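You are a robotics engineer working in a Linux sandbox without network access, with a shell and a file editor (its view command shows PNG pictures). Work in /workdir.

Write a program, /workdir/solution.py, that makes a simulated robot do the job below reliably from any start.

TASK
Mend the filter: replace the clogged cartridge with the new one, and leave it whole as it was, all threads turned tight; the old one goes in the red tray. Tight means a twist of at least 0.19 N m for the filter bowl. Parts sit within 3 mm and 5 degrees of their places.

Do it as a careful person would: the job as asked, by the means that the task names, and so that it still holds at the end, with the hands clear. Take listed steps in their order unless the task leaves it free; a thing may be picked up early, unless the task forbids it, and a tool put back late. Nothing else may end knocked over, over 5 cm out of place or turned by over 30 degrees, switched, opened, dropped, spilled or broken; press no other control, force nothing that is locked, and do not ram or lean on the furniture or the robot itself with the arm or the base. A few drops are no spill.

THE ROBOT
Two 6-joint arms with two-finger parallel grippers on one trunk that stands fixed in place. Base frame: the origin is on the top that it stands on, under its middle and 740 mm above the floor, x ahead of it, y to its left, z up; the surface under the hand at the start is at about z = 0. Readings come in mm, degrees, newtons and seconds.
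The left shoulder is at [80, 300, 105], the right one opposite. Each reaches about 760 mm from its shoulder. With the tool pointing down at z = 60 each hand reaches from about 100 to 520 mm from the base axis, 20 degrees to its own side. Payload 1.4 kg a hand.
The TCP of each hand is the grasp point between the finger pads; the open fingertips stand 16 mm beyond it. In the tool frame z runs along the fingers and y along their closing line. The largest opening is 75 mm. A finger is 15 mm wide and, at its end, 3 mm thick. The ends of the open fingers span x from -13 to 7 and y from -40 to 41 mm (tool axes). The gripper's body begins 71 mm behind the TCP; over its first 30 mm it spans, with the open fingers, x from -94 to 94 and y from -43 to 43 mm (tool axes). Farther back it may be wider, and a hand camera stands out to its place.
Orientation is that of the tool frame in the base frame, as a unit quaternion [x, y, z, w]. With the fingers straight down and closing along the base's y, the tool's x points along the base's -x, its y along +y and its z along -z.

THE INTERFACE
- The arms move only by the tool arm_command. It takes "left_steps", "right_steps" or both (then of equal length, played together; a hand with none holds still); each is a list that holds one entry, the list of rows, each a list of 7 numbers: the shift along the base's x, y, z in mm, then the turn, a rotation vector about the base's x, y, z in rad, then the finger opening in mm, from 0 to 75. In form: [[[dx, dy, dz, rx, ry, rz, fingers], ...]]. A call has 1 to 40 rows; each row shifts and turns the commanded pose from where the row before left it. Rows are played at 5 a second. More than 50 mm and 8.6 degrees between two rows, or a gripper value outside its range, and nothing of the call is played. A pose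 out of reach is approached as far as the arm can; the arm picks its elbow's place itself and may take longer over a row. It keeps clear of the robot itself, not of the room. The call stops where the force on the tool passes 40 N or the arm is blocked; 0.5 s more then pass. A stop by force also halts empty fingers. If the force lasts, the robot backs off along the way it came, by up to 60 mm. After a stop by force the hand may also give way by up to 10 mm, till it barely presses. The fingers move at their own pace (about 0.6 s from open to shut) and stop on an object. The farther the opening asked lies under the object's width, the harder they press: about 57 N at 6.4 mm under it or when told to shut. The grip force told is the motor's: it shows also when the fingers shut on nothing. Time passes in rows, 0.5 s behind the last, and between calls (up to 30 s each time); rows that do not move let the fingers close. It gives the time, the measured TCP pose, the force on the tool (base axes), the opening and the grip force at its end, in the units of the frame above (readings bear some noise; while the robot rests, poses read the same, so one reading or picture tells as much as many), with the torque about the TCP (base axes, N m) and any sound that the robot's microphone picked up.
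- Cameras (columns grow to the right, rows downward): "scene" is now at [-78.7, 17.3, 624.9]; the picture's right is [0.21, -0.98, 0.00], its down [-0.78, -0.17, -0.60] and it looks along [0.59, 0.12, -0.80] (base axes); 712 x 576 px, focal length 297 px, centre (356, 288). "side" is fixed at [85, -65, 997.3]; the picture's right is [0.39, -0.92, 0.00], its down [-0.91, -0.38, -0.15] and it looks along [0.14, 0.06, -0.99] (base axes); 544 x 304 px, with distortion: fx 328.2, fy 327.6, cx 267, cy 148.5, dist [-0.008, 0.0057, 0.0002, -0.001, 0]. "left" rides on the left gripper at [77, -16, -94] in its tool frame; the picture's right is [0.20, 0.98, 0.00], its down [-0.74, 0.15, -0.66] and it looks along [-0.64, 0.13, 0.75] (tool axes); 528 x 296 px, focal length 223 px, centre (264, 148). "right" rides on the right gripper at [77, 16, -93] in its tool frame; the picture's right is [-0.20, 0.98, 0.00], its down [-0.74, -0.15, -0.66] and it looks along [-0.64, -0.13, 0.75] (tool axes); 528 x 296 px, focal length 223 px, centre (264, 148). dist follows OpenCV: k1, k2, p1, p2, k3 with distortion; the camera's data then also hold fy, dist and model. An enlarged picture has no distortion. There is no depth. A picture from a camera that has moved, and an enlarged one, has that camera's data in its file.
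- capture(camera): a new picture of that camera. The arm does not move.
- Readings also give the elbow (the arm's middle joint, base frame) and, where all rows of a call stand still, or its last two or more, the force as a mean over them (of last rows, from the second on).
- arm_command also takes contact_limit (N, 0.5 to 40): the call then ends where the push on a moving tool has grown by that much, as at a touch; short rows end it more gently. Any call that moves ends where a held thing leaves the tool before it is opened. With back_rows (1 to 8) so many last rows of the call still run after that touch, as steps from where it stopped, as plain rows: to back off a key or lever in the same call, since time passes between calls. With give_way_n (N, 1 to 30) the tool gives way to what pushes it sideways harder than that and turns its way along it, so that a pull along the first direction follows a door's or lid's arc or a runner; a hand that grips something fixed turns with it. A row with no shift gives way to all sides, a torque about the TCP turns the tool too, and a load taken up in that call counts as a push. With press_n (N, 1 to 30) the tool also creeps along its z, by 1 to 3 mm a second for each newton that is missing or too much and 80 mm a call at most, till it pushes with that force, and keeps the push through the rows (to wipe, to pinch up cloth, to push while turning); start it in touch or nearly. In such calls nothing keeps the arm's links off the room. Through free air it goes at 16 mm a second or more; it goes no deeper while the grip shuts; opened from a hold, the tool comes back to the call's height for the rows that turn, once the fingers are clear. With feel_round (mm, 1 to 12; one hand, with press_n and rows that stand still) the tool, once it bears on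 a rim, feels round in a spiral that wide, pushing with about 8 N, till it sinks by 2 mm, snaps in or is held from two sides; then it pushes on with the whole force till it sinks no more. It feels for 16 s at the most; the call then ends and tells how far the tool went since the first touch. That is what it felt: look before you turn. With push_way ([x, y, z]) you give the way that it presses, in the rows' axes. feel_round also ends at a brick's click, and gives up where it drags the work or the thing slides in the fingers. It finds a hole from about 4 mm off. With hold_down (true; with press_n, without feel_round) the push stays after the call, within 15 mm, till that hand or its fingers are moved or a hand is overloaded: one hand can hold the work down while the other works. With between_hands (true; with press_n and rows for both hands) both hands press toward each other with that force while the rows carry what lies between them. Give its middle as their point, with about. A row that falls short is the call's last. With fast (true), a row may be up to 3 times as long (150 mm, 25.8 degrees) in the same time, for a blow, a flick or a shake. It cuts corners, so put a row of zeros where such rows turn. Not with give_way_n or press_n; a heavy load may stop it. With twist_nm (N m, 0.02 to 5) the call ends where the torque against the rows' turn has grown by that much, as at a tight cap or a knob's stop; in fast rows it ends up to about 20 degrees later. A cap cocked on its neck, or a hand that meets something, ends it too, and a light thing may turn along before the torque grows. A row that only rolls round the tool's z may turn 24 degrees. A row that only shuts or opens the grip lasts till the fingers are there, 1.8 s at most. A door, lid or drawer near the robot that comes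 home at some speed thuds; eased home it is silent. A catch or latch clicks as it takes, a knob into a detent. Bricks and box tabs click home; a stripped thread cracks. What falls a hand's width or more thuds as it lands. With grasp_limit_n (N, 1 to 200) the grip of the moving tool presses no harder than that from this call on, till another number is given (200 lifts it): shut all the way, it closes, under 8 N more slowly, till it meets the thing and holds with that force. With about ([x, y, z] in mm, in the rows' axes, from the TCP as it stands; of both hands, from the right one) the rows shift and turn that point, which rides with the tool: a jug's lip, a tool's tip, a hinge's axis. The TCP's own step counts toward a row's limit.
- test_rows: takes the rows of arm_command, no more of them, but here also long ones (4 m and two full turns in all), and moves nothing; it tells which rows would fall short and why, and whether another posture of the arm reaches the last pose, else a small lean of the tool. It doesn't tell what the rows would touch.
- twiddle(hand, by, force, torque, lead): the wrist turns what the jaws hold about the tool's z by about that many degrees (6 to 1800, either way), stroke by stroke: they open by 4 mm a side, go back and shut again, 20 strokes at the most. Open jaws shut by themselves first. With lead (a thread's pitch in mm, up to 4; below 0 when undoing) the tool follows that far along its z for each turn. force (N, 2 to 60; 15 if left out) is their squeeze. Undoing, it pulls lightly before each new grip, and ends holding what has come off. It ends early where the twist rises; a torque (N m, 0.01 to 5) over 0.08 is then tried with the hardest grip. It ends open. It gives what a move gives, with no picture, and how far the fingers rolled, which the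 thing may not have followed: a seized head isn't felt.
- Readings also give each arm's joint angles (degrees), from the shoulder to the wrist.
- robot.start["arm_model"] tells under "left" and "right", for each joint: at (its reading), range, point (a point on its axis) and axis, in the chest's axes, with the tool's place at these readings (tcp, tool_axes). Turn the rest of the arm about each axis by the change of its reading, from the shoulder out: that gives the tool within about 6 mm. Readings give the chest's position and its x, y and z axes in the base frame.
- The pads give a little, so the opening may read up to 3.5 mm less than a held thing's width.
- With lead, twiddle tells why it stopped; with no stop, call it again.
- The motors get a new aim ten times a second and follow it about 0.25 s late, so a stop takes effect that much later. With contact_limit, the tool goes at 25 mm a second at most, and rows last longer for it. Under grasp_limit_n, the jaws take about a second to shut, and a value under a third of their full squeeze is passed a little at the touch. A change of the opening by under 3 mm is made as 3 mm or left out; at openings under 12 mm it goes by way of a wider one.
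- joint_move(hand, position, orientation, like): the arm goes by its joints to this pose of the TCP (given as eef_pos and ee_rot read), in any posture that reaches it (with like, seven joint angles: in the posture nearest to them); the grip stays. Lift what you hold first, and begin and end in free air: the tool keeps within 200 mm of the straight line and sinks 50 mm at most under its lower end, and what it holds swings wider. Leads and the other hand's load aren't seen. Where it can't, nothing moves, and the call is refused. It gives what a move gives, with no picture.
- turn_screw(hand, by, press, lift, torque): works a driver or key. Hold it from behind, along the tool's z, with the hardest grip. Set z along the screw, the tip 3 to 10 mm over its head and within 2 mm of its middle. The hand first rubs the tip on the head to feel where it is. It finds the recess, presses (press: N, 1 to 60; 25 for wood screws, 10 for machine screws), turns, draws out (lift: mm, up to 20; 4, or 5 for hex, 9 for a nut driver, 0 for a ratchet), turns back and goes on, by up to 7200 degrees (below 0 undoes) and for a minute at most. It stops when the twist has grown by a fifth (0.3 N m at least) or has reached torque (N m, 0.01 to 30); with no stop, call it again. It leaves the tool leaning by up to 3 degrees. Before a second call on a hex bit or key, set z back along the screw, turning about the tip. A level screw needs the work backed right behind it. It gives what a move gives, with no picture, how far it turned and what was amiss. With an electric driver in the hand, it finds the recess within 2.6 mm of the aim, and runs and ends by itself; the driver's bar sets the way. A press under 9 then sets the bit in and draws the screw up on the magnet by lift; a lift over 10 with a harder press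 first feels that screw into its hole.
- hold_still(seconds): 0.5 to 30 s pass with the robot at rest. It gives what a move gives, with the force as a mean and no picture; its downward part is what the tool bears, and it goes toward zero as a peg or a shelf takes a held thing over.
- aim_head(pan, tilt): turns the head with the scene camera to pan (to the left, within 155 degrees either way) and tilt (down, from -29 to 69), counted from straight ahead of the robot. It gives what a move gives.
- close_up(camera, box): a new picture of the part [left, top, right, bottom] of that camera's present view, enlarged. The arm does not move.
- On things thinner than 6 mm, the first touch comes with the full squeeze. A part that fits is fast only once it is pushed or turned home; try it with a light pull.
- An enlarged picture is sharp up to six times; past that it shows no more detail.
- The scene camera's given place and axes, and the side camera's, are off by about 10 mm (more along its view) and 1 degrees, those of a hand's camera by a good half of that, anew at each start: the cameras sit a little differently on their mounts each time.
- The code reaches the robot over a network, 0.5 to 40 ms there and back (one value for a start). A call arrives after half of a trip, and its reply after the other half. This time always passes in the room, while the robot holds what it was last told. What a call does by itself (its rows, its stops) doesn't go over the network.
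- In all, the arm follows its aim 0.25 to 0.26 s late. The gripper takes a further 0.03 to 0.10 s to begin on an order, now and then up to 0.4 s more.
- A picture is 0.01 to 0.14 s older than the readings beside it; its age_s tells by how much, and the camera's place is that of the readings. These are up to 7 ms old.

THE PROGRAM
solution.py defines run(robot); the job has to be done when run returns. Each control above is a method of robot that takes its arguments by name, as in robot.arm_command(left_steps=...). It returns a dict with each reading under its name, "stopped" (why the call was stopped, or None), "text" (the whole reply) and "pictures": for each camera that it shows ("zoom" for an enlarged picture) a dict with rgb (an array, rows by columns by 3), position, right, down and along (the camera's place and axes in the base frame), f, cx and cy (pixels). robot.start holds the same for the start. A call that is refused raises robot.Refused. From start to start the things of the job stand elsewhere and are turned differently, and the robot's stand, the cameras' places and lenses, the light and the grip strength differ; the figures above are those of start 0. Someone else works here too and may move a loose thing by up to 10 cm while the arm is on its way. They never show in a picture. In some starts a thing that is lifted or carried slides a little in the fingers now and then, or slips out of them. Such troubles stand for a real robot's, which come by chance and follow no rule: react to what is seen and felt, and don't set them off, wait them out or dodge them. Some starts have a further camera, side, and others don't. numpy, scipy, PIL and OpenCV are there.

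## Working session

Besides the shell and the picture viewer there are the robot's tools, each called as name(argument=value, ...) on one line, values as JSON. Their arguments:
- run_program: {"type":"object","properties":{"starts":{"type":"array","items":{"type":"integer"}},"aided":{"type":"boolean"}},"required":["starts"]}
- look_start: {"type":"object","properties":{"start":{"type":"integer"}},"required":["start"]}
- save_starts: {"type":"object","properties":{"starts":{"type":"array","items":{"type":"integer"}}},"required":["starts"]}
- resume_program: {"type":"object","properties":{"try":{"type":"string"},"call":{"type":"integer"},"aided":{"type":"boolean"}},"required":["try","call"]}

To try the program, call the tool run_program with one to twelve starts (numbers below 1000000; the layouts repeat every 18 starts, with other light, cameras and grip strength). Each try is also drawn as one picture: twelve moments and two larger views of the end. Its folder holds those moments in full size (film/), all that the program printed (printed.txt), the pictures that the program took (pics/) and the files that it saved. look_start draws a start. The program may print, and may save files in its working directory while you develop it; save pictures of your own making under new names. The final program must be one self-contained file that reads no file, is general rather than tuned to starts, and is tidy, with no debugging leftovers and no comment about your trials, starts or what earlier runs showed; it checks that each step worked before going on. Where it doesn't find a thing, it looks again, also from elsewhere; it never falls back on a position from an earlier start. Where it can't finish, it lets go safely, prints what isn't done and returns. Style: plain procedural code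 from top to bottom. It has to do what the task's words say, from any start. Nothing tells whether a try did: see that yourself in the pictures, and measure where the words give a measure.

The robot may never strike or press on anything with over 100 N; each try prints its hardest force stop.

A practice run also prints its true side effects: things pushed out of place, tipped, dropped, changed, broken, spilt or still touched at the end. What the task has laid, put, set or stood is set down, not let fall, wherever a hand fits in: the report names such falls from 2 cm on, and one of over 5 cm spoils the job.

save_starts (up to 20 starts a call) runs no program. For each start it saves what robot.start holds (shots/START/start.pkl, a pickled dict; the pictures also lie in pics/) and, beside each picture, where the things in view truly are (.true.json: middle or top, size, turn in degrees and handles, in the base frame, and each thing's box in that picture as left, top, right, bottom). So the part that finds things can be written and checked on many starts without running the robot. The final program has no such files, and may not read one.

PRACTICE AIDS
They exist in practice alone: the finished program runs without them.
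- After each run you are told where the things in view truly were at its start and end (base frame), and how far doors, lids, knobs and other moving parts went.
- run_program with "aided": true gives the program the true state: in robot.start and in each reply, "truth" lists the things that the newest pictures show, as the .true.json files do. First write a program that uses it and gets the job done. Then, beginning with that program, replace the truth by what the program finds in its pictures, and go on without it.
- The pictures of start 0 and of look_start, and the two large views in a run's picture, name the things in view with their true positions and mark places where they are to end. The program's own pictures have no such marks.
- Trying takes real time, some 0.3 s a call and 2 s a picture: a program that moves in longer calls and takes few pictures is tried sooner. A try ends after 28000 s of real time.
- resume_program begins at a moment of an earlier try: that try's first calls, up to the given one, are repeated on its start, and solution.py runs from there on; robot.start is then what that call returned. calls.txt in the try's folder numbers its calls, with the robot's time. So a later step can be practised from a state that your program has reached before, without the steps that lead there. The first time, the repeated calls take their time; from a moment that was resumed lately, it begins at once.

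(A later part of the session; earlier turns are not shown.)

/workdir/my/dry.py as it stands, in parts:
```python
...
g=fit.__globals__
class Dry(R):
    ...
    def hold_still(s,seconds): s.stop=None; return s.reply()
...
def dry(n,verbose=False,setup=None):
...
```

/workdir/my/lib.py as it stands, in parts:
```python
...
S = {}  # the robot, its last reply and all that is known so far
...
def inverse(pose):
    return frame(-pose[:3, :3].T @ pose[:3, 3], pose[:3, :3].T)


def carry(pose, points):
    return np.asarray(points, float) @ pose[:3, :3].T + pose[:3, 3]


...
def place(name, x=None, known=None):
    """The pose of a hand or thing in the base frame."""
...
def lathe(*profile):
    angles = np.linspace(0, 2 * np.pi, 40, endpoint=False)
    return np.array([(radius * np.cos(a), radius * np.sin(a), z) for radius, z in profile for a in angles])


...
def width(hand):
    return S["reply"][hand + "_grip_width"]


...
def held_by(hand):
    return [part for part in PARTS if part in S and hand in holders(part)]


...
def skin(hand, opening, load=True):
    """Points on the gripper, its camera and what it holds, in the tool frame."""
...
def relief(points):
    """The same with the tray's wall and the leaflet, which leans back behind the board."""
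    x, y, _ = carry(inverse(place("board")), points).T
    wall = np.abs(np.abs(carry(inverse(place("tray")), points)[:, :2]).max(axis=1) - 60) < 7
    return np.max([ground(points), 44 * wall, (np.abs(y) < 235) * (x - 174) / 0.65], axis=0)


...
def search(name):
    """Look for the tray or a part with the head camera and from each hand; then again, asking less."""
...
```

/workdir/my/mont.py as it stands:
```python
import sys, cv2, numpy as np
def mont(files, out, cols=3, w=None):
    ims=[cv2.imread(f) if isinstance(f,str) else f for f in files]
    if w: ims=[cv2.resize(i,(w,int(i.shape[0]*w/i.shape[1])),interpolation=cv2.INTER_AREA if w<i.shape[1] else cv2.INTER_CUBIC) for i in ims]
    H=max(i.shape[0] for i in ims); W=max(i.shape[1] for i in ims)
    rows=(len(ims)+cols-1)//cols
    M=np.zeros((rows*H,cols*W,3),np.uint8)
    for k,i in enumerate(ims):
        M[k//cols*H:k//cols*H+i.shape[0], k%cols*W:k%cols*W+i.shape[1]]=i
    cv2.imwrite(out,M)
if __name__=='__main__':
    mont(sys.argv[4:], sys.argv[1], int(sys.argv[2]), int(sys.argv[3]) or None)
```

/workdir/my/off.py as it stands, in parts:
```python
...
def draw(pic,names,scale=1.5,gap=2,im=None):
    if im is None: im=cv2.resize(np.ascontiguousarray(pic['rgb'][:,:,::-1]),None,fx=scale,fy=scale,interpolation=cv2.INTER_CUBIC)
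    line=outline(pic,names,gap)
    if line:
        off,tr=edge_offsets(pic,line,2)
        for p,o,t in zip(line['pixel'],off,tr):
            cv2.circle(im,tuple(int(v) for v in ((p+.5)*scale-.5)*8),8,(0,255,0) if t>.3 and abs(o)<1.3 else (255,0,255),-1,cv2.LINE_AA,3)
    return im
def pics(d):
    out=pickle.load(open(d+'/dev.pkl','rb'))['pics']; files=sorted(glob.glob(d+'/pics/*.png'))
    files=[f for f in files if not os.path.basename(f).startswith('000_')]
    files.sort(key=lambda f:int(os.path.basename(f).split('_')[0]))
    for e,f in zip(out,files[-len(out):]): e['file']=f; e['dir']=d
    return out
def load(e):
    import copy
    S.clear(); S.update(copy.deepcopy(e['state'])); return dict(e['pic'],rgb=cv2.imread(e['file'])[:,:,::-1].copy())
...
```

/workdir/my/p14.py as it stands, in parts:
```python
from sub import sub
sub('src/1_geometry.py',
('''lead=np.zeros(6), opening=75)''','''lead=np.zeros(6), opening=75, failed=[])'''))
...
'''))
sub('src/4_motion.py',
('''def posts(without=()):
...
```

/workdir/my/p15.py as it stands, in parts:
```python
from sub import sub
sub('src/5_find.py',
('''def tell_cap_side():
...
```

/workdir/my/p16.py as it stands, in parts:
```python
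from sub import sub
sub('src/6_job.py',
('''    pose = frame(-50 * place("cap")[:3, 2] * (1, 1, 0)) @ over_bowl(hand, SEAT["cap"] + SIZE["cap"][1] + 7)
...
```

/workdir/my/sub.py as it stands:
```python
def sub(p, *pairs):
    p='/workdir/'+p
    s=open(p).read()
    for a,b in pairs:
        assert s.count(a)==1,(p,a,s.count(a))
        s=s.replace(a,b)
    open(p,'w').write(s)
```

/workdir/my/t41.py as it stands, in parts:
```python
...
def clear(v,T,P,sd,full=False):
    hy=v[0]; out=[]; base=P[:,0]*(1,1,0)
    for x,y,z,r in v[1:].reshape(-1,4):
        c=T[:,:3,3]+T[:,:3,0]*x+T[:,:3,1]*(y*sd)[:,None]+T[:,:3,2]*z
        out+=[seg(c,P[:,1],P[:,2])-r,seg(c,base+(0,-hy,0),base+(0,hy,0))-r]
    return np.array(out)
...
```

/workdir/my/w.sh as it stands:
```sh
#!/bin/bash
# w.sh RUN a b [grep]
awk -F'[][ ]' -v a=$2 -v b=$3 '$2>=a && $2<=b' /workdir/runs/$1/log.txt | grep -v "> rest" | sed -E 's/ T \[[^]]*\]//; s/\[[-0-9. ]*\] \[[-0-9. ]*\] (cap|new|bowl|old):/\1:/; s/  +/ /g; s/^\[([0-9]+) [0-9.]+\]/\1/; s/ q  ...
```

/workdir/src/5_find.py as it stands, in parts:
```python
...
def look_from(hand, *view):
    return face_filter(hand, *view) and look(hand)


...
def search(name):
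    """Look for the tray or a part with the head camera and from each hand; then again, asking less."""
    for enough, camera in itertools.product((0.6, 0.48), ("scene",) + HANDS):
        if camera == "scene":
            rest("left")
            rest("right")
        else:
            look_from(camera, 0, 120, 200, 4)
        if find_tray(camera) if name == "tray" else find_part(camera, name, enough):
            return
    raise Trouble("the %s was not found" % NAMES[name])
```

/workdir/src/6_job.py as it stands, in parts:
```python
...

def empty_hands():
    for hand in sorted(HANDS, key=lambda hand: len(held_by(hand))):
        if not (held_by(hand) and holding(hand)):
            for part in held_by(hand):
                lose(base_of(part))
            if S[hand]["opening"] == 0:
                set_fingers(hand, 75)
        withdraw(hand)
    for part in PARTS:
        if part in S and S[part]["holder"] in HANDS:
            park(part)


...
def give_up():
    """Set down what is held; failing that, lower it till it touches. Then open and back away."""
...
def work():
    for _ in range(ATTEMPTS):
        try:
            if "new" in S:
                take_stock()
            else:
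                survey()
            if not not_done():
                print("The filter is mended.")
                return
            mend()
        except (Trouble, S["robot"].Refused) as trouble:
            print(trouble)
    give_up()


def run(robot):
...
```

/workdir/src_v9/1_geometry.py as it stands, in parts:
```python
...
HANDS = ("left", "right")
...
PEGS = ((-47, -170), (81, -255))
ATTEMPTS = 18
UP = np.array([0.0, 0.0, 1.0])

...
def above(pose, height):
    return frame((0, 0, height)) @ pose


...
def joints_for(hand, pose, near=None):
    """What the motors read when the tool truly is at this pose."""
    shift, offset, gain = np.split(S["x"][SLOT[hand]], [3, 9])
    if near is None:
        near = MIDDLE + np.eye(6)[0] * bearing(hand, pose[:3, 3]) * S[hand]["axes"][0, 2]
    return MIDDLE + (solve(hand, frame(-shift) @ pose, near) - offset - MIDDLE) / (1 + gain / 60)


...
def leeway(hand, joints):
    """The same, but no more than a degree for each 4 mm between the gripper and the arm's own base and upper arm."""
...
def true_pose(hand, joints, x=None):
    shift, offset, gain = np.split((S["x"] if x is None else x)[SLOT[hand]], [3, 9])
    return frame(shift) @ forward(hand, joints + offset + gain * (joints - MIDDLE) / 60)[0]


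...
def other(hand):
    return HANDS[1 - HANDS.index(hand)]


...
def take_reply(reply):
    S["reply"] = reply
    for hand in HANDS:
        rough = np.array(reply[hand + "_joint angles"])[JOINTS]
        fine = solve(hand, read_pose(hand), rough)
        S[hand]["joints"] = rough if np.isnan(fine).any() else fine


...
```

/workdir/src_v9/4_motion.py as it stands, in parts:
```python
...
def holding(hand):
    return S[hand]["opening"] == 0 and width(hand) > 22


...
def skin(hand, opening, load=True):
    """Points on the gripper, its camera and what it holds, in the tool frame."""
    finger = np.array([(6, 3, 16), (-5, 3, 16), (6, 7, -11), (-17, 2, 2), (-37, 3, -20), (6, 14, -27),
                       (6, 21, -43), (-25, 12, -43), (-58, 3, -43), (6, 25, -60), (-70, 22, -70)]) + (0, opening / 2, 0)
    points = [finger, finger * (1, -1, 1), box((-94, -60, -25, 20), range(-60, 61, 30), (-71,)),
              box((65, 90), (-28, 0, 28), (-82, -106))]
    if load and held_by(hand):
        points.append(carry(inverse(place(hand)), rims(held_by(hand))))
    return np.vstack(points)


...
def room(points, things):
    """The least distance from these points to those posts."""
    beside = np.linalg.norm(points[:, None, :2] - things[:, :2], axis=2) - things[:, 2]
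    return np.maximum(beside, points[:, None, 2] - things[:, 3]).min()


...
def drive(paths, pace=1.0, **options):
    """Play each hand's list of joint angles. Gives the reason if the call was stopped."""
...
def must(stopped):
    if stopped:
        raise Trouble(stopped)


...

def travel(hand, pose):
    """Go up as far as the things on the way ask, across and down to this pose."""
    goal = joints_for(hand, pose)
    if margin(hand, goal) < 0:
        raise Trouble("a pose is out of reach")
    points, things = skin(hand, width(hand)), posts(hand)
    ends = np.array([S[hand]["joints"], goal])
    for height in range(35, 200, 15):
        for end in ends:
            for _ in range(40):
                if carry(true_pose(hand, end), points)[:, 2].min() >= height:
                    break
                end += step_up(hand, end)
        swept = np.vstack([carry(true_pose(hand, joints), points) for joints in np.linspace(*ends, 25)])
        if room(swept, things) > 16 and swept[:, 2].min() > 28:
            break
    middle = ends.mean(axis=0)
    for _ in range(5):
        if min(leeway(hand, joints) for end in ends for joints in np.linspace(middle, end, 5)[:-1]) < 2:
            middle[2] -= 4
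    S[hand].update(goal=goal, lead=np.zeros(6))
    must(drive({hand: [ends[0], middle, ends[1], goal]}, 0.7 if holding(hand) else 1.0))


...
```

View /workdir/runs/056_start406/film.png

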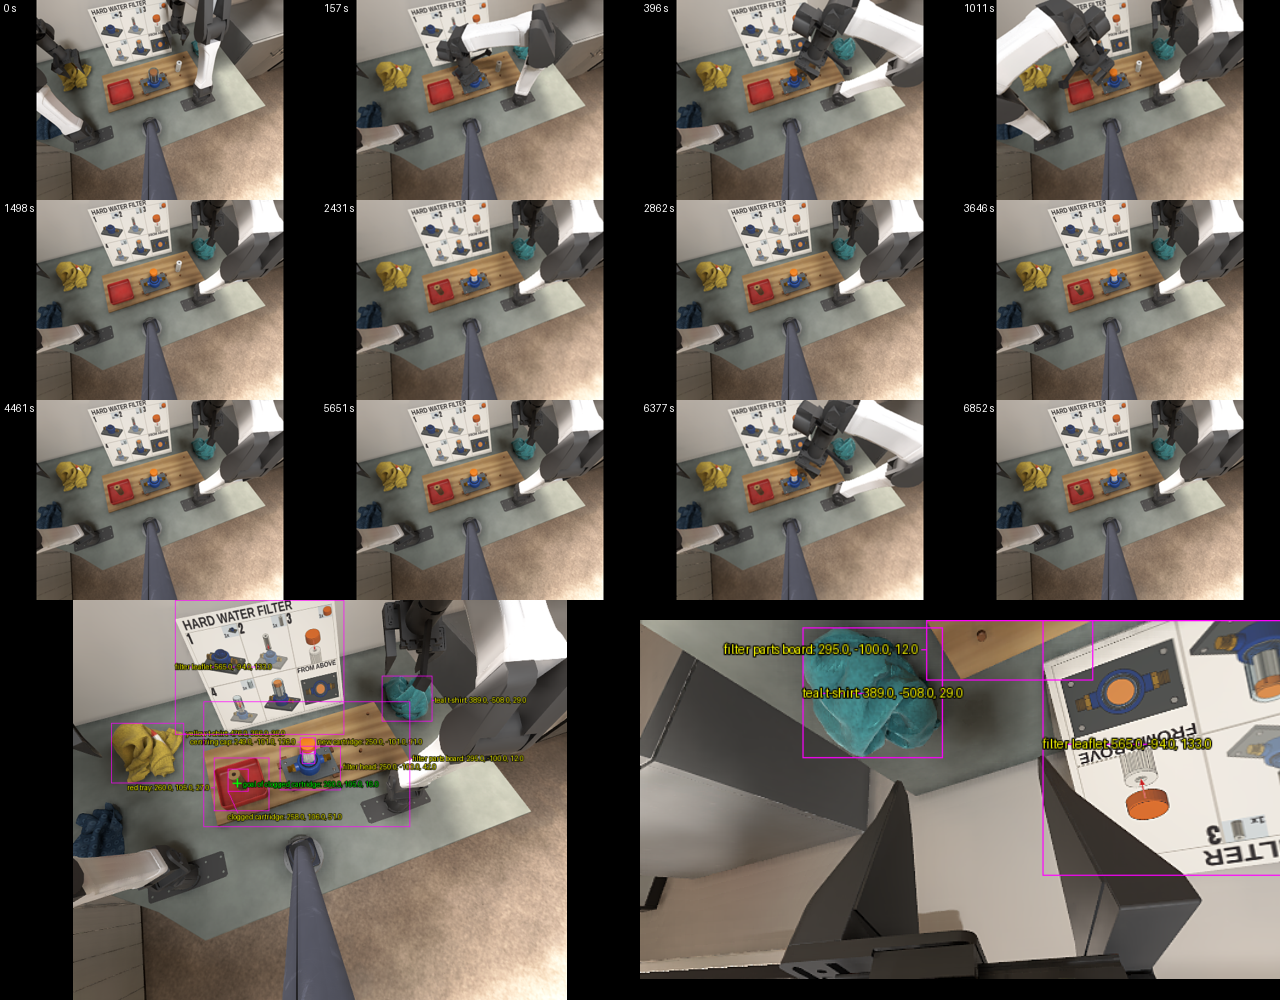

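```bash
cd /workdir/my; ./w.sh 056_start407 214 248 "cap:|reach|TROUBLE|set_f" 170 | awk '!s[$1 $2]++' | head -24; python3 - <<'E'
from off import *
ims=[]
for e in pics('/workdir/runs/056_start407'):
    if e['n'] in (216,217) or 243<=e['n']<=247:
        p=load(e); print(e['n'],e['stack'][-2:],e['truth'].get('centring cap',{}).get('centre'))
        ims.append(cv2.resize(draw(p,['cap'] if e['stack'][-1]=='look_at' else ['head','board'],1),(528,296)))
cv2.imwrite('v1.png',np.vstack([np.hstack(ims[:2]),np.hstack(ims[2:4])]))
E
```

```text
214 set_fingers(1) right at [298.7 -10.9 167. ] off [-0.9 0.1 3.7] [ 0.6 -0.5 0.2] F [-0.2, -0.2, -0.6] w 66.2 0.0
217 observe 217 right ['cap'] share 0.94 cap: est [ -56.9 -225.3 19.6] tilt 0.3 ERR [ 0.1 -0.3 -0.4] true tilt 0
220 reach(3) right at [ 237.9 -234.6 52.3] off [ 0.7 -0.3 -0.2] [ 0.3 -0.1 0. ] F [0.4, -0.2, 0.1] w 66.2 0.1
225 reach(5) right at [ 239.6 -233.6 38.9] off [2.4 0.7 3.4] [ 0.5 -1.2 0.1] F [-6.4, 0.8, 14.6] w 65.6 0.0
226 TROUBLE something is in the way
234 observe 234 scene ['cap'] share 0.98 cap: est [ -57. -225.3 19.6] tilt 0.2 ERR [ 0. -0.3 -0.4] true tilt 0
235 observe 235 scene ['cap'] share 0.97 cap: est [ -56.9 -225.3 19.5] tilt 0.3 ERR [ 0.1 -0.3 -0.5] true tilt 0
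236 observe 236 scene ['cap'] share 0.56 cap: est [ -57. -225.3 19.6] tilt 179.8 ERR [ 0. -0.3 -0.4] true tilt 0
243 set_fingers(1) right at [ 283.1 -359.6 242.2] off [1. 0. 2.2] [-0.1 -0.1 -0.6] F [0.5, 0.7, 0.1] w 66.2 0.0
246 observe 246 right ['cap'] share 1.00 cap: est [ -56.7 -226. 19.2] tilt 0.3 ERR [ 0.3 -1. -0.8] true tilt 0
247 reach(1) right at [ 236.1 -232.8 54. ] off [-1.1 1.1 1.9] [-0.1 -0.3 -0.8] F [0.8, 0.1, 0.6] w 66.2 0.1
216 ['pick', 'look'] [244.0, -224.0, 20.0]
217 ['pick', 'look_at'] [244.0, -224.0, 20.0]
245 ['pick', 'look'] [244.0, -224.0, 20.0]
246 ['pick', 'look_at'] [244.0, -224.0, 20.0]
```

View /workdir/my/v1.png

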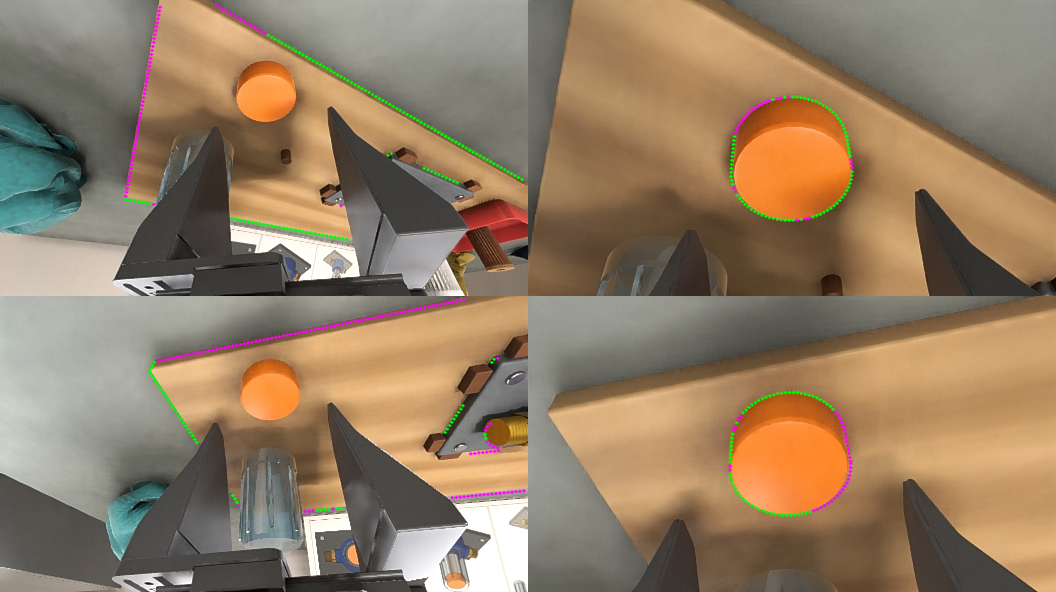

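```bash
cd /workdir/my; python3 - <<'E'
from off import *
import copy
st=pickle.load(open('/workdir/runs/056_start407/dev.pkl','rb'))['states']
S.update(copy.deepcopy(st[226,'take_stock']))
H=place('right'); print('hand',H[:3,3],'z axis',H[:3,2]); print('bowl',place('bowl')[:3,3],'cap',place('cap')[:3,3])
r=carry(inverse(H),carry(place('bowl'),lathe((27,78))[::2])); print(r)
sk=skin('right',66,False); P=carry(H,sk); b=place('bowl')[:3,3]
d=np.maximum(np.linalg.norm(P[:,:2]-b[:2],axis=1)-28,P[:,2]-93); i=np.argsort(d)[:4]; print(sk[i],d[i])
for e in pics('/workdir/runs/056_start407'):
    if e['n'] in (216,232,233): print(e['n'],e['truth'].get('filter bowl',{}).get('centre'))
print(place('head')[:3,3])
E
```

```text
hand [ 239.5 -233.5   38. ] z axis [ 0.2  0.1 -1. ]
bowl [ 329.  -251.    11.7] cap [ 238.4 -233.3   11.6]
[[-91.7 -74.6 -34.1]
 [-91.3 -66.1 -34.2]
 [-88.4 -58.2 -34.8]
 [-83.3 -51.6 -35.9]
 [-76.4 -47.  -37.2]
 [-68.4 -44.7 -38.8]
 [-60.1 -45.1 -40.4]
 [-52.3 -48.1 -41.9]
 [-45.8 -53.3 -43.2]
 [-41.3 -60.4 -44.1]
 [-39.1 -68.5 -44.5]
 [-39.4 -77.  -44.4]
 [-42.3 -84.9 -43.8]
 [-47.5 -91.5 -42.7]
 [-54.4 -96.1 -41.3]
 [-62.4 -98.4 -39.8]
 [-70.7 -98.  -38.2]
 [-78.5 -95.  -36.6]
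 [-84.9 -89.8 -35.4]
 [-89.5 -82.7 -34.5]]
[[-58. -36. -43.]
 [-37. -36. -20.]
 [-25. -60. -71.]
 [-25. -45. -43.]] [ 8.8 15.1 19.9 20.5]
216 [334.0, -241.0, 53.0]
232 [342.0, -242.0, 53.0]
233 [342.0, -242.0, 53.0]
[300.8  -9.4  -0. ]
```

```bash
cd /workdir/my; python3 - <<'E'
from off import *
import copy
D=pickle.load(open('/workdir/runs/056_start406/dev.pkl','rb')); st=D['states']
for k in st:
    if 100<k[0]<115:
        S.clear(); S.update(copy.deepcopy(st[k])); print(k,'hand',place('right')[:3,3],'w',width('right'),'bowl foot',place('bowl')[:3,3])
ims=[]
for e in pics('/workdir/runs/056_start406'):
    if 106<=e['n']<=118:
        print(e['n'],e['stack'][-2:],e['truth'].get('filter bowl',{}).get('centre'))
        if e['n']==110 or len(ims)==1: ims.append(cv2.resize(cv2.imread(e['file']),(528,296) if e['n']==110 else (366,296)))
cv2.imwrite('v1.png',np.hstack(ims[:2]))
for r in ('045_start316','045_start306','045_start321'):
    D=pickle.load(open(f'/workdir/runs/{r}/dev.pkl','rb')); st=D['states']; L=open(f'/workdir/runs/{r}/log.txt').read()
    import re
    n=int(re.search(r'\[(\d+) [\d.]+\] +STOPPED.*held thing',L)[1]); S.clear(); S.update(copy.deepcopy(st[n,'take_stock'])); p=held_by('right')[0]
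    t=next(e['truth'][{'bowl':'filter bowl','cap':'centring cap'}[p]] for e in D['pics'] if e['n']>n+3 and {'bowl':'filter bowl','cap':'centring cap'}[p] in e['truth'])
    print(r,n,p,'foot',place(p)[:3,3],'w',width('right'),'->',t['centre'],t['tilt'])
E
```

```text
(106, 'park') hand [ 243.7 -107.   213. ] w 55.2 bowl foot [ 244.4 -105.9  146.2]
(107, 'take_stock') hand [ 237.  -373.8  198.8] w 39.8 bowl foot [ 240.9 -375.7  132.2]
(108, 'park') hand [ 236.9 -374.   218.3] w 14.9 bowl foot [ 240.8 -376.   151.7]
(110, 'take_stock') hand [ 233.9 -367.9  110.3] w 0.0 bowl foot [ 236.9 -369.1   43.8]
(112, 'rest') hand [ 233.9 -367.8  189. ] w 74.7 bowl foot [-611.6 -105.3    0.7]
(114, 'search') hand [ 282.6 -359.2  239.2] w 74.7 bowl foot [-611.6 -105.1    0.7]
106 ['remove_bowl', 'look_in_hand'] [250.0, -101.0, 186.0]
110 ['set_down', 'look'] [77.0, -752.0, -623.0]
114 ['work', 'take_stock'] [234.0, -639.0, -712.0]
115 ['search', 'find_tray'] [234.0, -639.0, -712.0]
116 ['take_stock', 'look_at'] [234.0, -639.0, -712.0]
117 ['find_part', 'look_on_head'] [234.0, -639.0, -712.0]
118 ['search', 'find_part'] [234.0, -639.0, -712.0]
045_start316 123 bowl foot [254.1 -99.8 132.4] w 25.0 -> [251.0, -100.0, 107.0] 0
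045_start306 645 bowl foot [360.7 102.2 156.4] w 9.9 -> [408.0, 31.0, 40.0] 90
045_start321 239 cap foot [ 343.5 -357.5   38.4] w 0.0 -> [350.0, -356.0, 20.0] 0
```

View /workdir/my/v1.png

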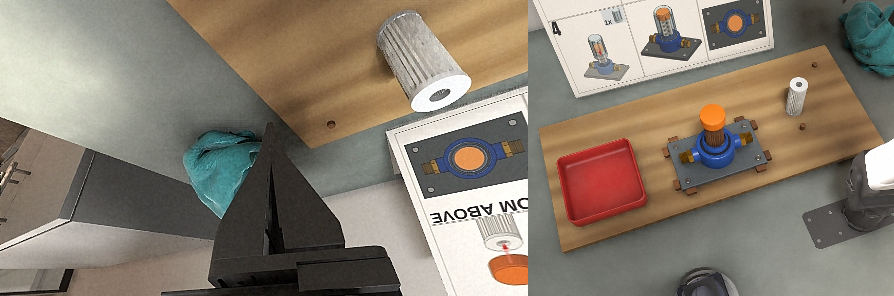

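```bash
cd /workdir; cp -r src src_v10; cat > my/p17.py <<'E'
from sub import sub
sub('src/4_motion.py',
('''    finger = np.array([(6, 3, 16), (-5, 3, 16), (6, 7, -11), (-17, 2, 2), (-37, 3, -20), (6, 14, -27),
                       (6, 21, -43), (-25, 12, -43), (-58, 3, -43), (6, 25, -60), (-70, 22, -70)]) + (0, opening / 2, 0)
''','''    finger = np.array([(6, 3, 16), (-5, 3, 16), (6, 7, -11), (-17, 5, 2), (-37, 11, -20), (6, 14, -27), (6, 21, -43),
                       (-25, 20, -43), (-58, 3, -43), (-58, 19, -43), (6, 25, -60), (-70, 22, -60)], float)
    finger[:, 1] += opening / 2
'''),
('''def travel(hand, pose):
''','''def skim(hand, path, points, things):
    """The same way, but as low as the things near it allow, so that a load has not far to fall."""
    poses, lowered = [true_pose(hand, joints) for joints in path], list(path)
    for k, pose in enumerate(poses):
        near = np.vstack([carry(neighbour, points) for neighbour in poses[max(k - 2, 0):k + 3]])
        for drop in range(int(near[:, 2].min()) - 42, 0, -10):
            joints = joints_for(hand, above(pose, -drop), path[k])
            if room(near - drop * UP, things) > 16 and leeway(hand, joints) > 2.5:
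                lowered[k] = joints
                break
    return lowered


def travel(hand, pose):
'''),
('''    S[hand].update(goal=goal, lead=np.zeros(6))
    must(drive({hand: [ends[0], middle, ends[1], goal]}, 0.7 if holding(hand) else 1.0))
''','''    path = [*np.linspace(ends[0], middle, 8, endpoint=False), *np.linspace(middle, ends[1], 9)]
    if holding(hand) and not holding(other(hand)) and max(pose[2, 2], place(hand)[2, 2]) < -0.85:
        path = skim(hand, path, points, things)
    S[hand].update(goal=goal, lead=np.zeros(6))
    must(drive({hand: path + [goal]}, 0.7 if holding(hand) else 1.0))
'''))
sub('src/5_find.py',
('''    """Look for the tray or a part with the head camera and from each hand; then again, asking less."""
    for enough, camera in itertools.product((0.6, 0.48), ("scene",) + HANDS):
''','''    """Look for the tray or a part with the head camera and from each hand; then from elsewhere, asking less."""
    for (enough, swing), camera in itertools.product(((0.6, 0), (0.54, 35), (0.48, 0)), ("scene",) + HANDS):
'''),
('''            look_from(camera, 0, 120, 200, 4)
''','''            look_from(camera, swing * np.sign(S[camera]["points"][0, 1]), 120, 200, 4)
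'''))
sub('src/6_job.py',
('''def empty_hands():
''','''def empty_hands():
    """Wait till fingers that lost their hold have shut, back away and put down what is still held."""
    take_reply(S["robot"].hold_still(seconds=1.5))
'''),
('''    for _ in range(ATTEMPTS):
        try:
''','''    troubles = []
    while len(troubles) < ATTEMPTS and sum("not found" in words for words in troubles) < SEARCHES:
        try:
'''),
('''            print(trouble)
    give_up()
''','''            print(trouble)
            troubles.append(str(trouble))
    give_up()
'''))
sub('src/1_geometry.py',('ATTEMPTS = 18\n','ATTEMPTS, SEARCHES = 18, 4  # so many failed steps, or fruitless searches, end the job\n'))
E
PYTHONPATH=my python3 my/p17.py; sed -n '/^def work/,/^def run/p' src/6_job.py
```

```text
def work():
    troubles = []
    while len(troubles) < ATTEMPTS and sum("not found" in words for words in troubles) < SEARCHES:
        try:
            if "new" in S:
                take_stock()
            else:
                survey()
            if not not_done():
                print("The filter is mended.")
                return
            mend()
        except (Trouble, S["robot"].Refused) as trouble:
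            print(trouble)
            troubles.append(str(trouble))
    give_up()


def run(robot):
```

```bash
cd /workdir; cat > my/p18.py <<'E'
from sub import sub
sub('src/6_job.py',
('''    troubles = []
    while len(troubles) < ATTEMPTS and sum("not found" in words for words in troubles) < SEARCHES:
''','''    fruitless = 0
    for _ in range(ATTEMPTS):
'''),
('''            troubles.append(str(trouble))
''','''            fruitless += "not found" in str(trouble)
            if fruitless == SEARCHES:
                break
'''))
sub('src/1_geometry.py',('so many failed steps, or fruitless searches, end the job','so many passes, or fruitless searches, end the job'))
E
PYTHONPATH=my python3 my/p18.py; python3 my/build.py -
cat > my/dry3.py <<'E'
from dry import *
sk=g['skim']
def spy(hand,path,points,things):
    out=sk(hand,path,points,things); low=lambda p:[int(carry(true_pose(hand,j),points)[:,2].min()) for j in p]
    fine=np.vstack([np.linspace(a,b,6) for a,b in zip(out,out[1:])]); pts=np.vstack([carry(true_pose(hand,j),points) for j in fine])
    print(held_by(hand),max(low(path)),low(out),'room %.0f relief %.0f'%(room(pts,things),(pts[:,2]-relief(pts)).min())); return out
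g['skim']=spy
print(dry(int(sys.argv[1]))[-60:])
E
cd my; cd ..; for n in 10 0; do python3 my/dry3.py $n; done; seq 0 17 | OMP_NUM_THREADS=1 timeout 500 xargs -P2 -n1 python3 my/dry1.py | sed -E 's/The filter is mended./OK/' | cut -c1-230
```

```text
['bowl'] 163 [152, 153, 155, 156, 155, 104, 103, 103, 103, 103, 103, 94, 94, 95, 45, 43, 42] room 17 relief 30
['new'] 96 [42, 43, 43, 42, 42, 42, 42, 72, 72, 92, 92, 92, 92, 92, 93, 93, 92] room 17 relief 30
['cap'] 142 [42, 42, 42, 42, 43, 63, 72, 92, 113, 142, 142, 142, 142, 142, 142, 142, 142] room 17 relief 30
['bowl'] 164 [42, 44, 45, 45, 45, 43, 43, 43, 43, 73, 74, 104, 154, 155, 156, 154, 152] room 19 relief 31
 bowl:r-20/16/75 The filter is mended. calls 160 t 276 cpu 5
['bowl'] 157 [152, 152, 153, 153, 152, 153, 153, 152, 92, 72, 72, 43, 43, 42, 43, 43, 42] room 18 relief 31
['new'] 106 [42, 45, 47, 46, 75, 74, 74, 73, 93, 93, 94, 94, 95, 96, 97, 95, 92] room 19 relief 31
['cap'] 142 [62, 106, 109, 109, 119, 118, 118, 117, 116, 116, 116, 125, 140, 141, 142, 142, 142] room 16 relief 50
['bowl'] 158 [42, 43, 43, 43, 43, 42, 72, 73, 93, 153, 152, 152, 153, 153, 153, 153, 152] room 18 relief 31
66 bowl:r0/19/75 The filter is mended. calls 160 t 273 cpu 6
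0: bowl:r0/16/75 ->bowl[35, -165] cap:r0/10/66 meet14,14 ->old[0, 0] ->cap[5, -255] new:r0/10/58 cap:r40/10/66 bowl:r0/19/75 OK calls 160 t 273 cpu 6
1: bowl:r0/19/75 ->bowl[35, -165] cap:r0/13/66 meet17,14 ->old[0, 0] ->cap[80, -75] new:r0/10/58 cap:r-60/13/66 bowl:r0/22/75 OK calls 163 t 290 cpu 7
2: bowl:r0/16/75 ->bowl[65, -135] cap:r0/10/66 meet15,14 ->old[0, 0] ->cap[-25, -270] new:r0/10/58 cap:r20/10/66 bowl:r0/19/75 OK calls 160 t 271 cpu 6
3: bowl:r0/19/75 ->bowl[-10, -240] cap:r0/13/66 meet17,14 ->old[0, 0] ->cap[35, -150] new:l81/1/58 meet20,20 ->new[-100, -210] new:r0/10/58 cap:r-40/13/66 bowl:r0/22/75 OK calls 188 t 325 cpu 9
4: bowl:r0/16/75 ->bowl[35, -165] cap:r0/10/66 meet15,14 ->old[0, 0] ->cap[5, -255] new:r0/10/58 cap:r0/10/66 bowl:r0/19/75 OK calls 160 t 272 cpu 6
5: bowl:r0/16/75 ->bowl[35, -195] cap:r0/10/66 meet15,14 ->old[0, 0] ->cap[-25, -270] new:r0/10/58 cap:r40/10/66 bowl:r0/16/75 OK calls 160 t 274 cpu 6
6: bowl:r0/19/75 ->bowl[-10, -240] cap:r0/13/66 meet17,14 ->old[0, 0] ->cap[35, -150] new:r0/10/58 cap:r-40/13/66 bowl:r0/22/75 OK calls 163 t 287 cpu 7
7: bowl:r0/22/75 ->bowl[35, -180] cap:r0/16/66 meet13,14 ->old[0, 0] ->cap[80, -90] new:r0/13/58 cap:r-20/13/66 bowl:r0/22/75 OK calls 163 t 289 cpu 8
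8: bowl:r0/16/75 ->bowl[35, -165] cap:r0/10/66 meet15,14 ->old[0, 0] ->cap[5, -255] new:r-20/10/58 cap:r0/10/66 bowl:r0/19/75 OK calls 160 t 273 cpu 6
9: bowl:r0/16/75 ->bowl[50, -150] cap:r0/10/66 meet15,14 ->old[0, 0] ->cap[-100, -270] new:r-40/10/58 cap:r-40/10/66 bowl:r0/16/75 OK calls 160 t 276 cpu 6
10: bowl:r0/13/75 ->bowl[-85, -270] cap:r0/10/66 meet15,14 ->old[0, 0] ->cap[65, -120] new:r0/10/58 cap:r0/10/66 bowl:r-20/16/75 OK calls 160 t 276 cpu 6
11: bowl:r0/19/75 ->bowl[-10, -240] cap:r0/13/66 meet17,14 ->old[0, 0] ->cap[-100, -225] new:r0/10/58 cap:r-20/13/66 bowl:r0/22/75 OK calls 160 t 272 cpu 7
12: bowl:r0/19/75 ->bowl[-10, -240] cap:r0/13/66 meet17,14 ->old[0, 0] ->cap[35, -150] new:r0/13/58 cap:r-40/13/66 bowl:r0/22/75 OK calls 163 t 288 cpu 7
13: bowl:r0/16/75 ->bowl[35, -165] cap:r0/10/66 meet15,14 ->old[0, 0] ->cap[5, -255] new:r-65/1/58 meet20,20 ->new[80, 105] new:r0/19/58 cap:r0/10/66 bowl:r0/19/75 OK calls 185 t 313 cpu 8
14: bowl:r0/22/75 ->bowl[-10, -240] cap:r0/16/66 meet14,14 ->old[0, 0] ->cap[35, -150] new:r0/16/58 cap:r-60/16/66 bowl:r0/25/75 OK calls 163 t 291 cpu 8
15: bowl:r0/16/75 ->bowl[35, -165] cap:r0/10/66 meet15,14 ->old[0, 0] ->cap[-25, -270] new:r0/10/58 cap:r40/10/66 bowl:r0/16/75 OK calls 160 t 271 cpu 6
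16: bowl:r0/16/75 ->bowl[-10, -240] cap:r0/10/66 meet15,14 ->old[0, 0] ->cap[80, 0] new:r0/10/58 cap:r0/10/66 bowl:r0/16/75 OK calls 160 t 270 cpu 5
17: bowl:r0/19/75 ->bowl[35, -165] cap:r0/13/66 meet16,14 ->old[0, 0] ->cap[5, -255] new:r0/10/58 cap:r40/10/66 bowl:r0/19/75 OK calls 160 t 273 cpu 6
```

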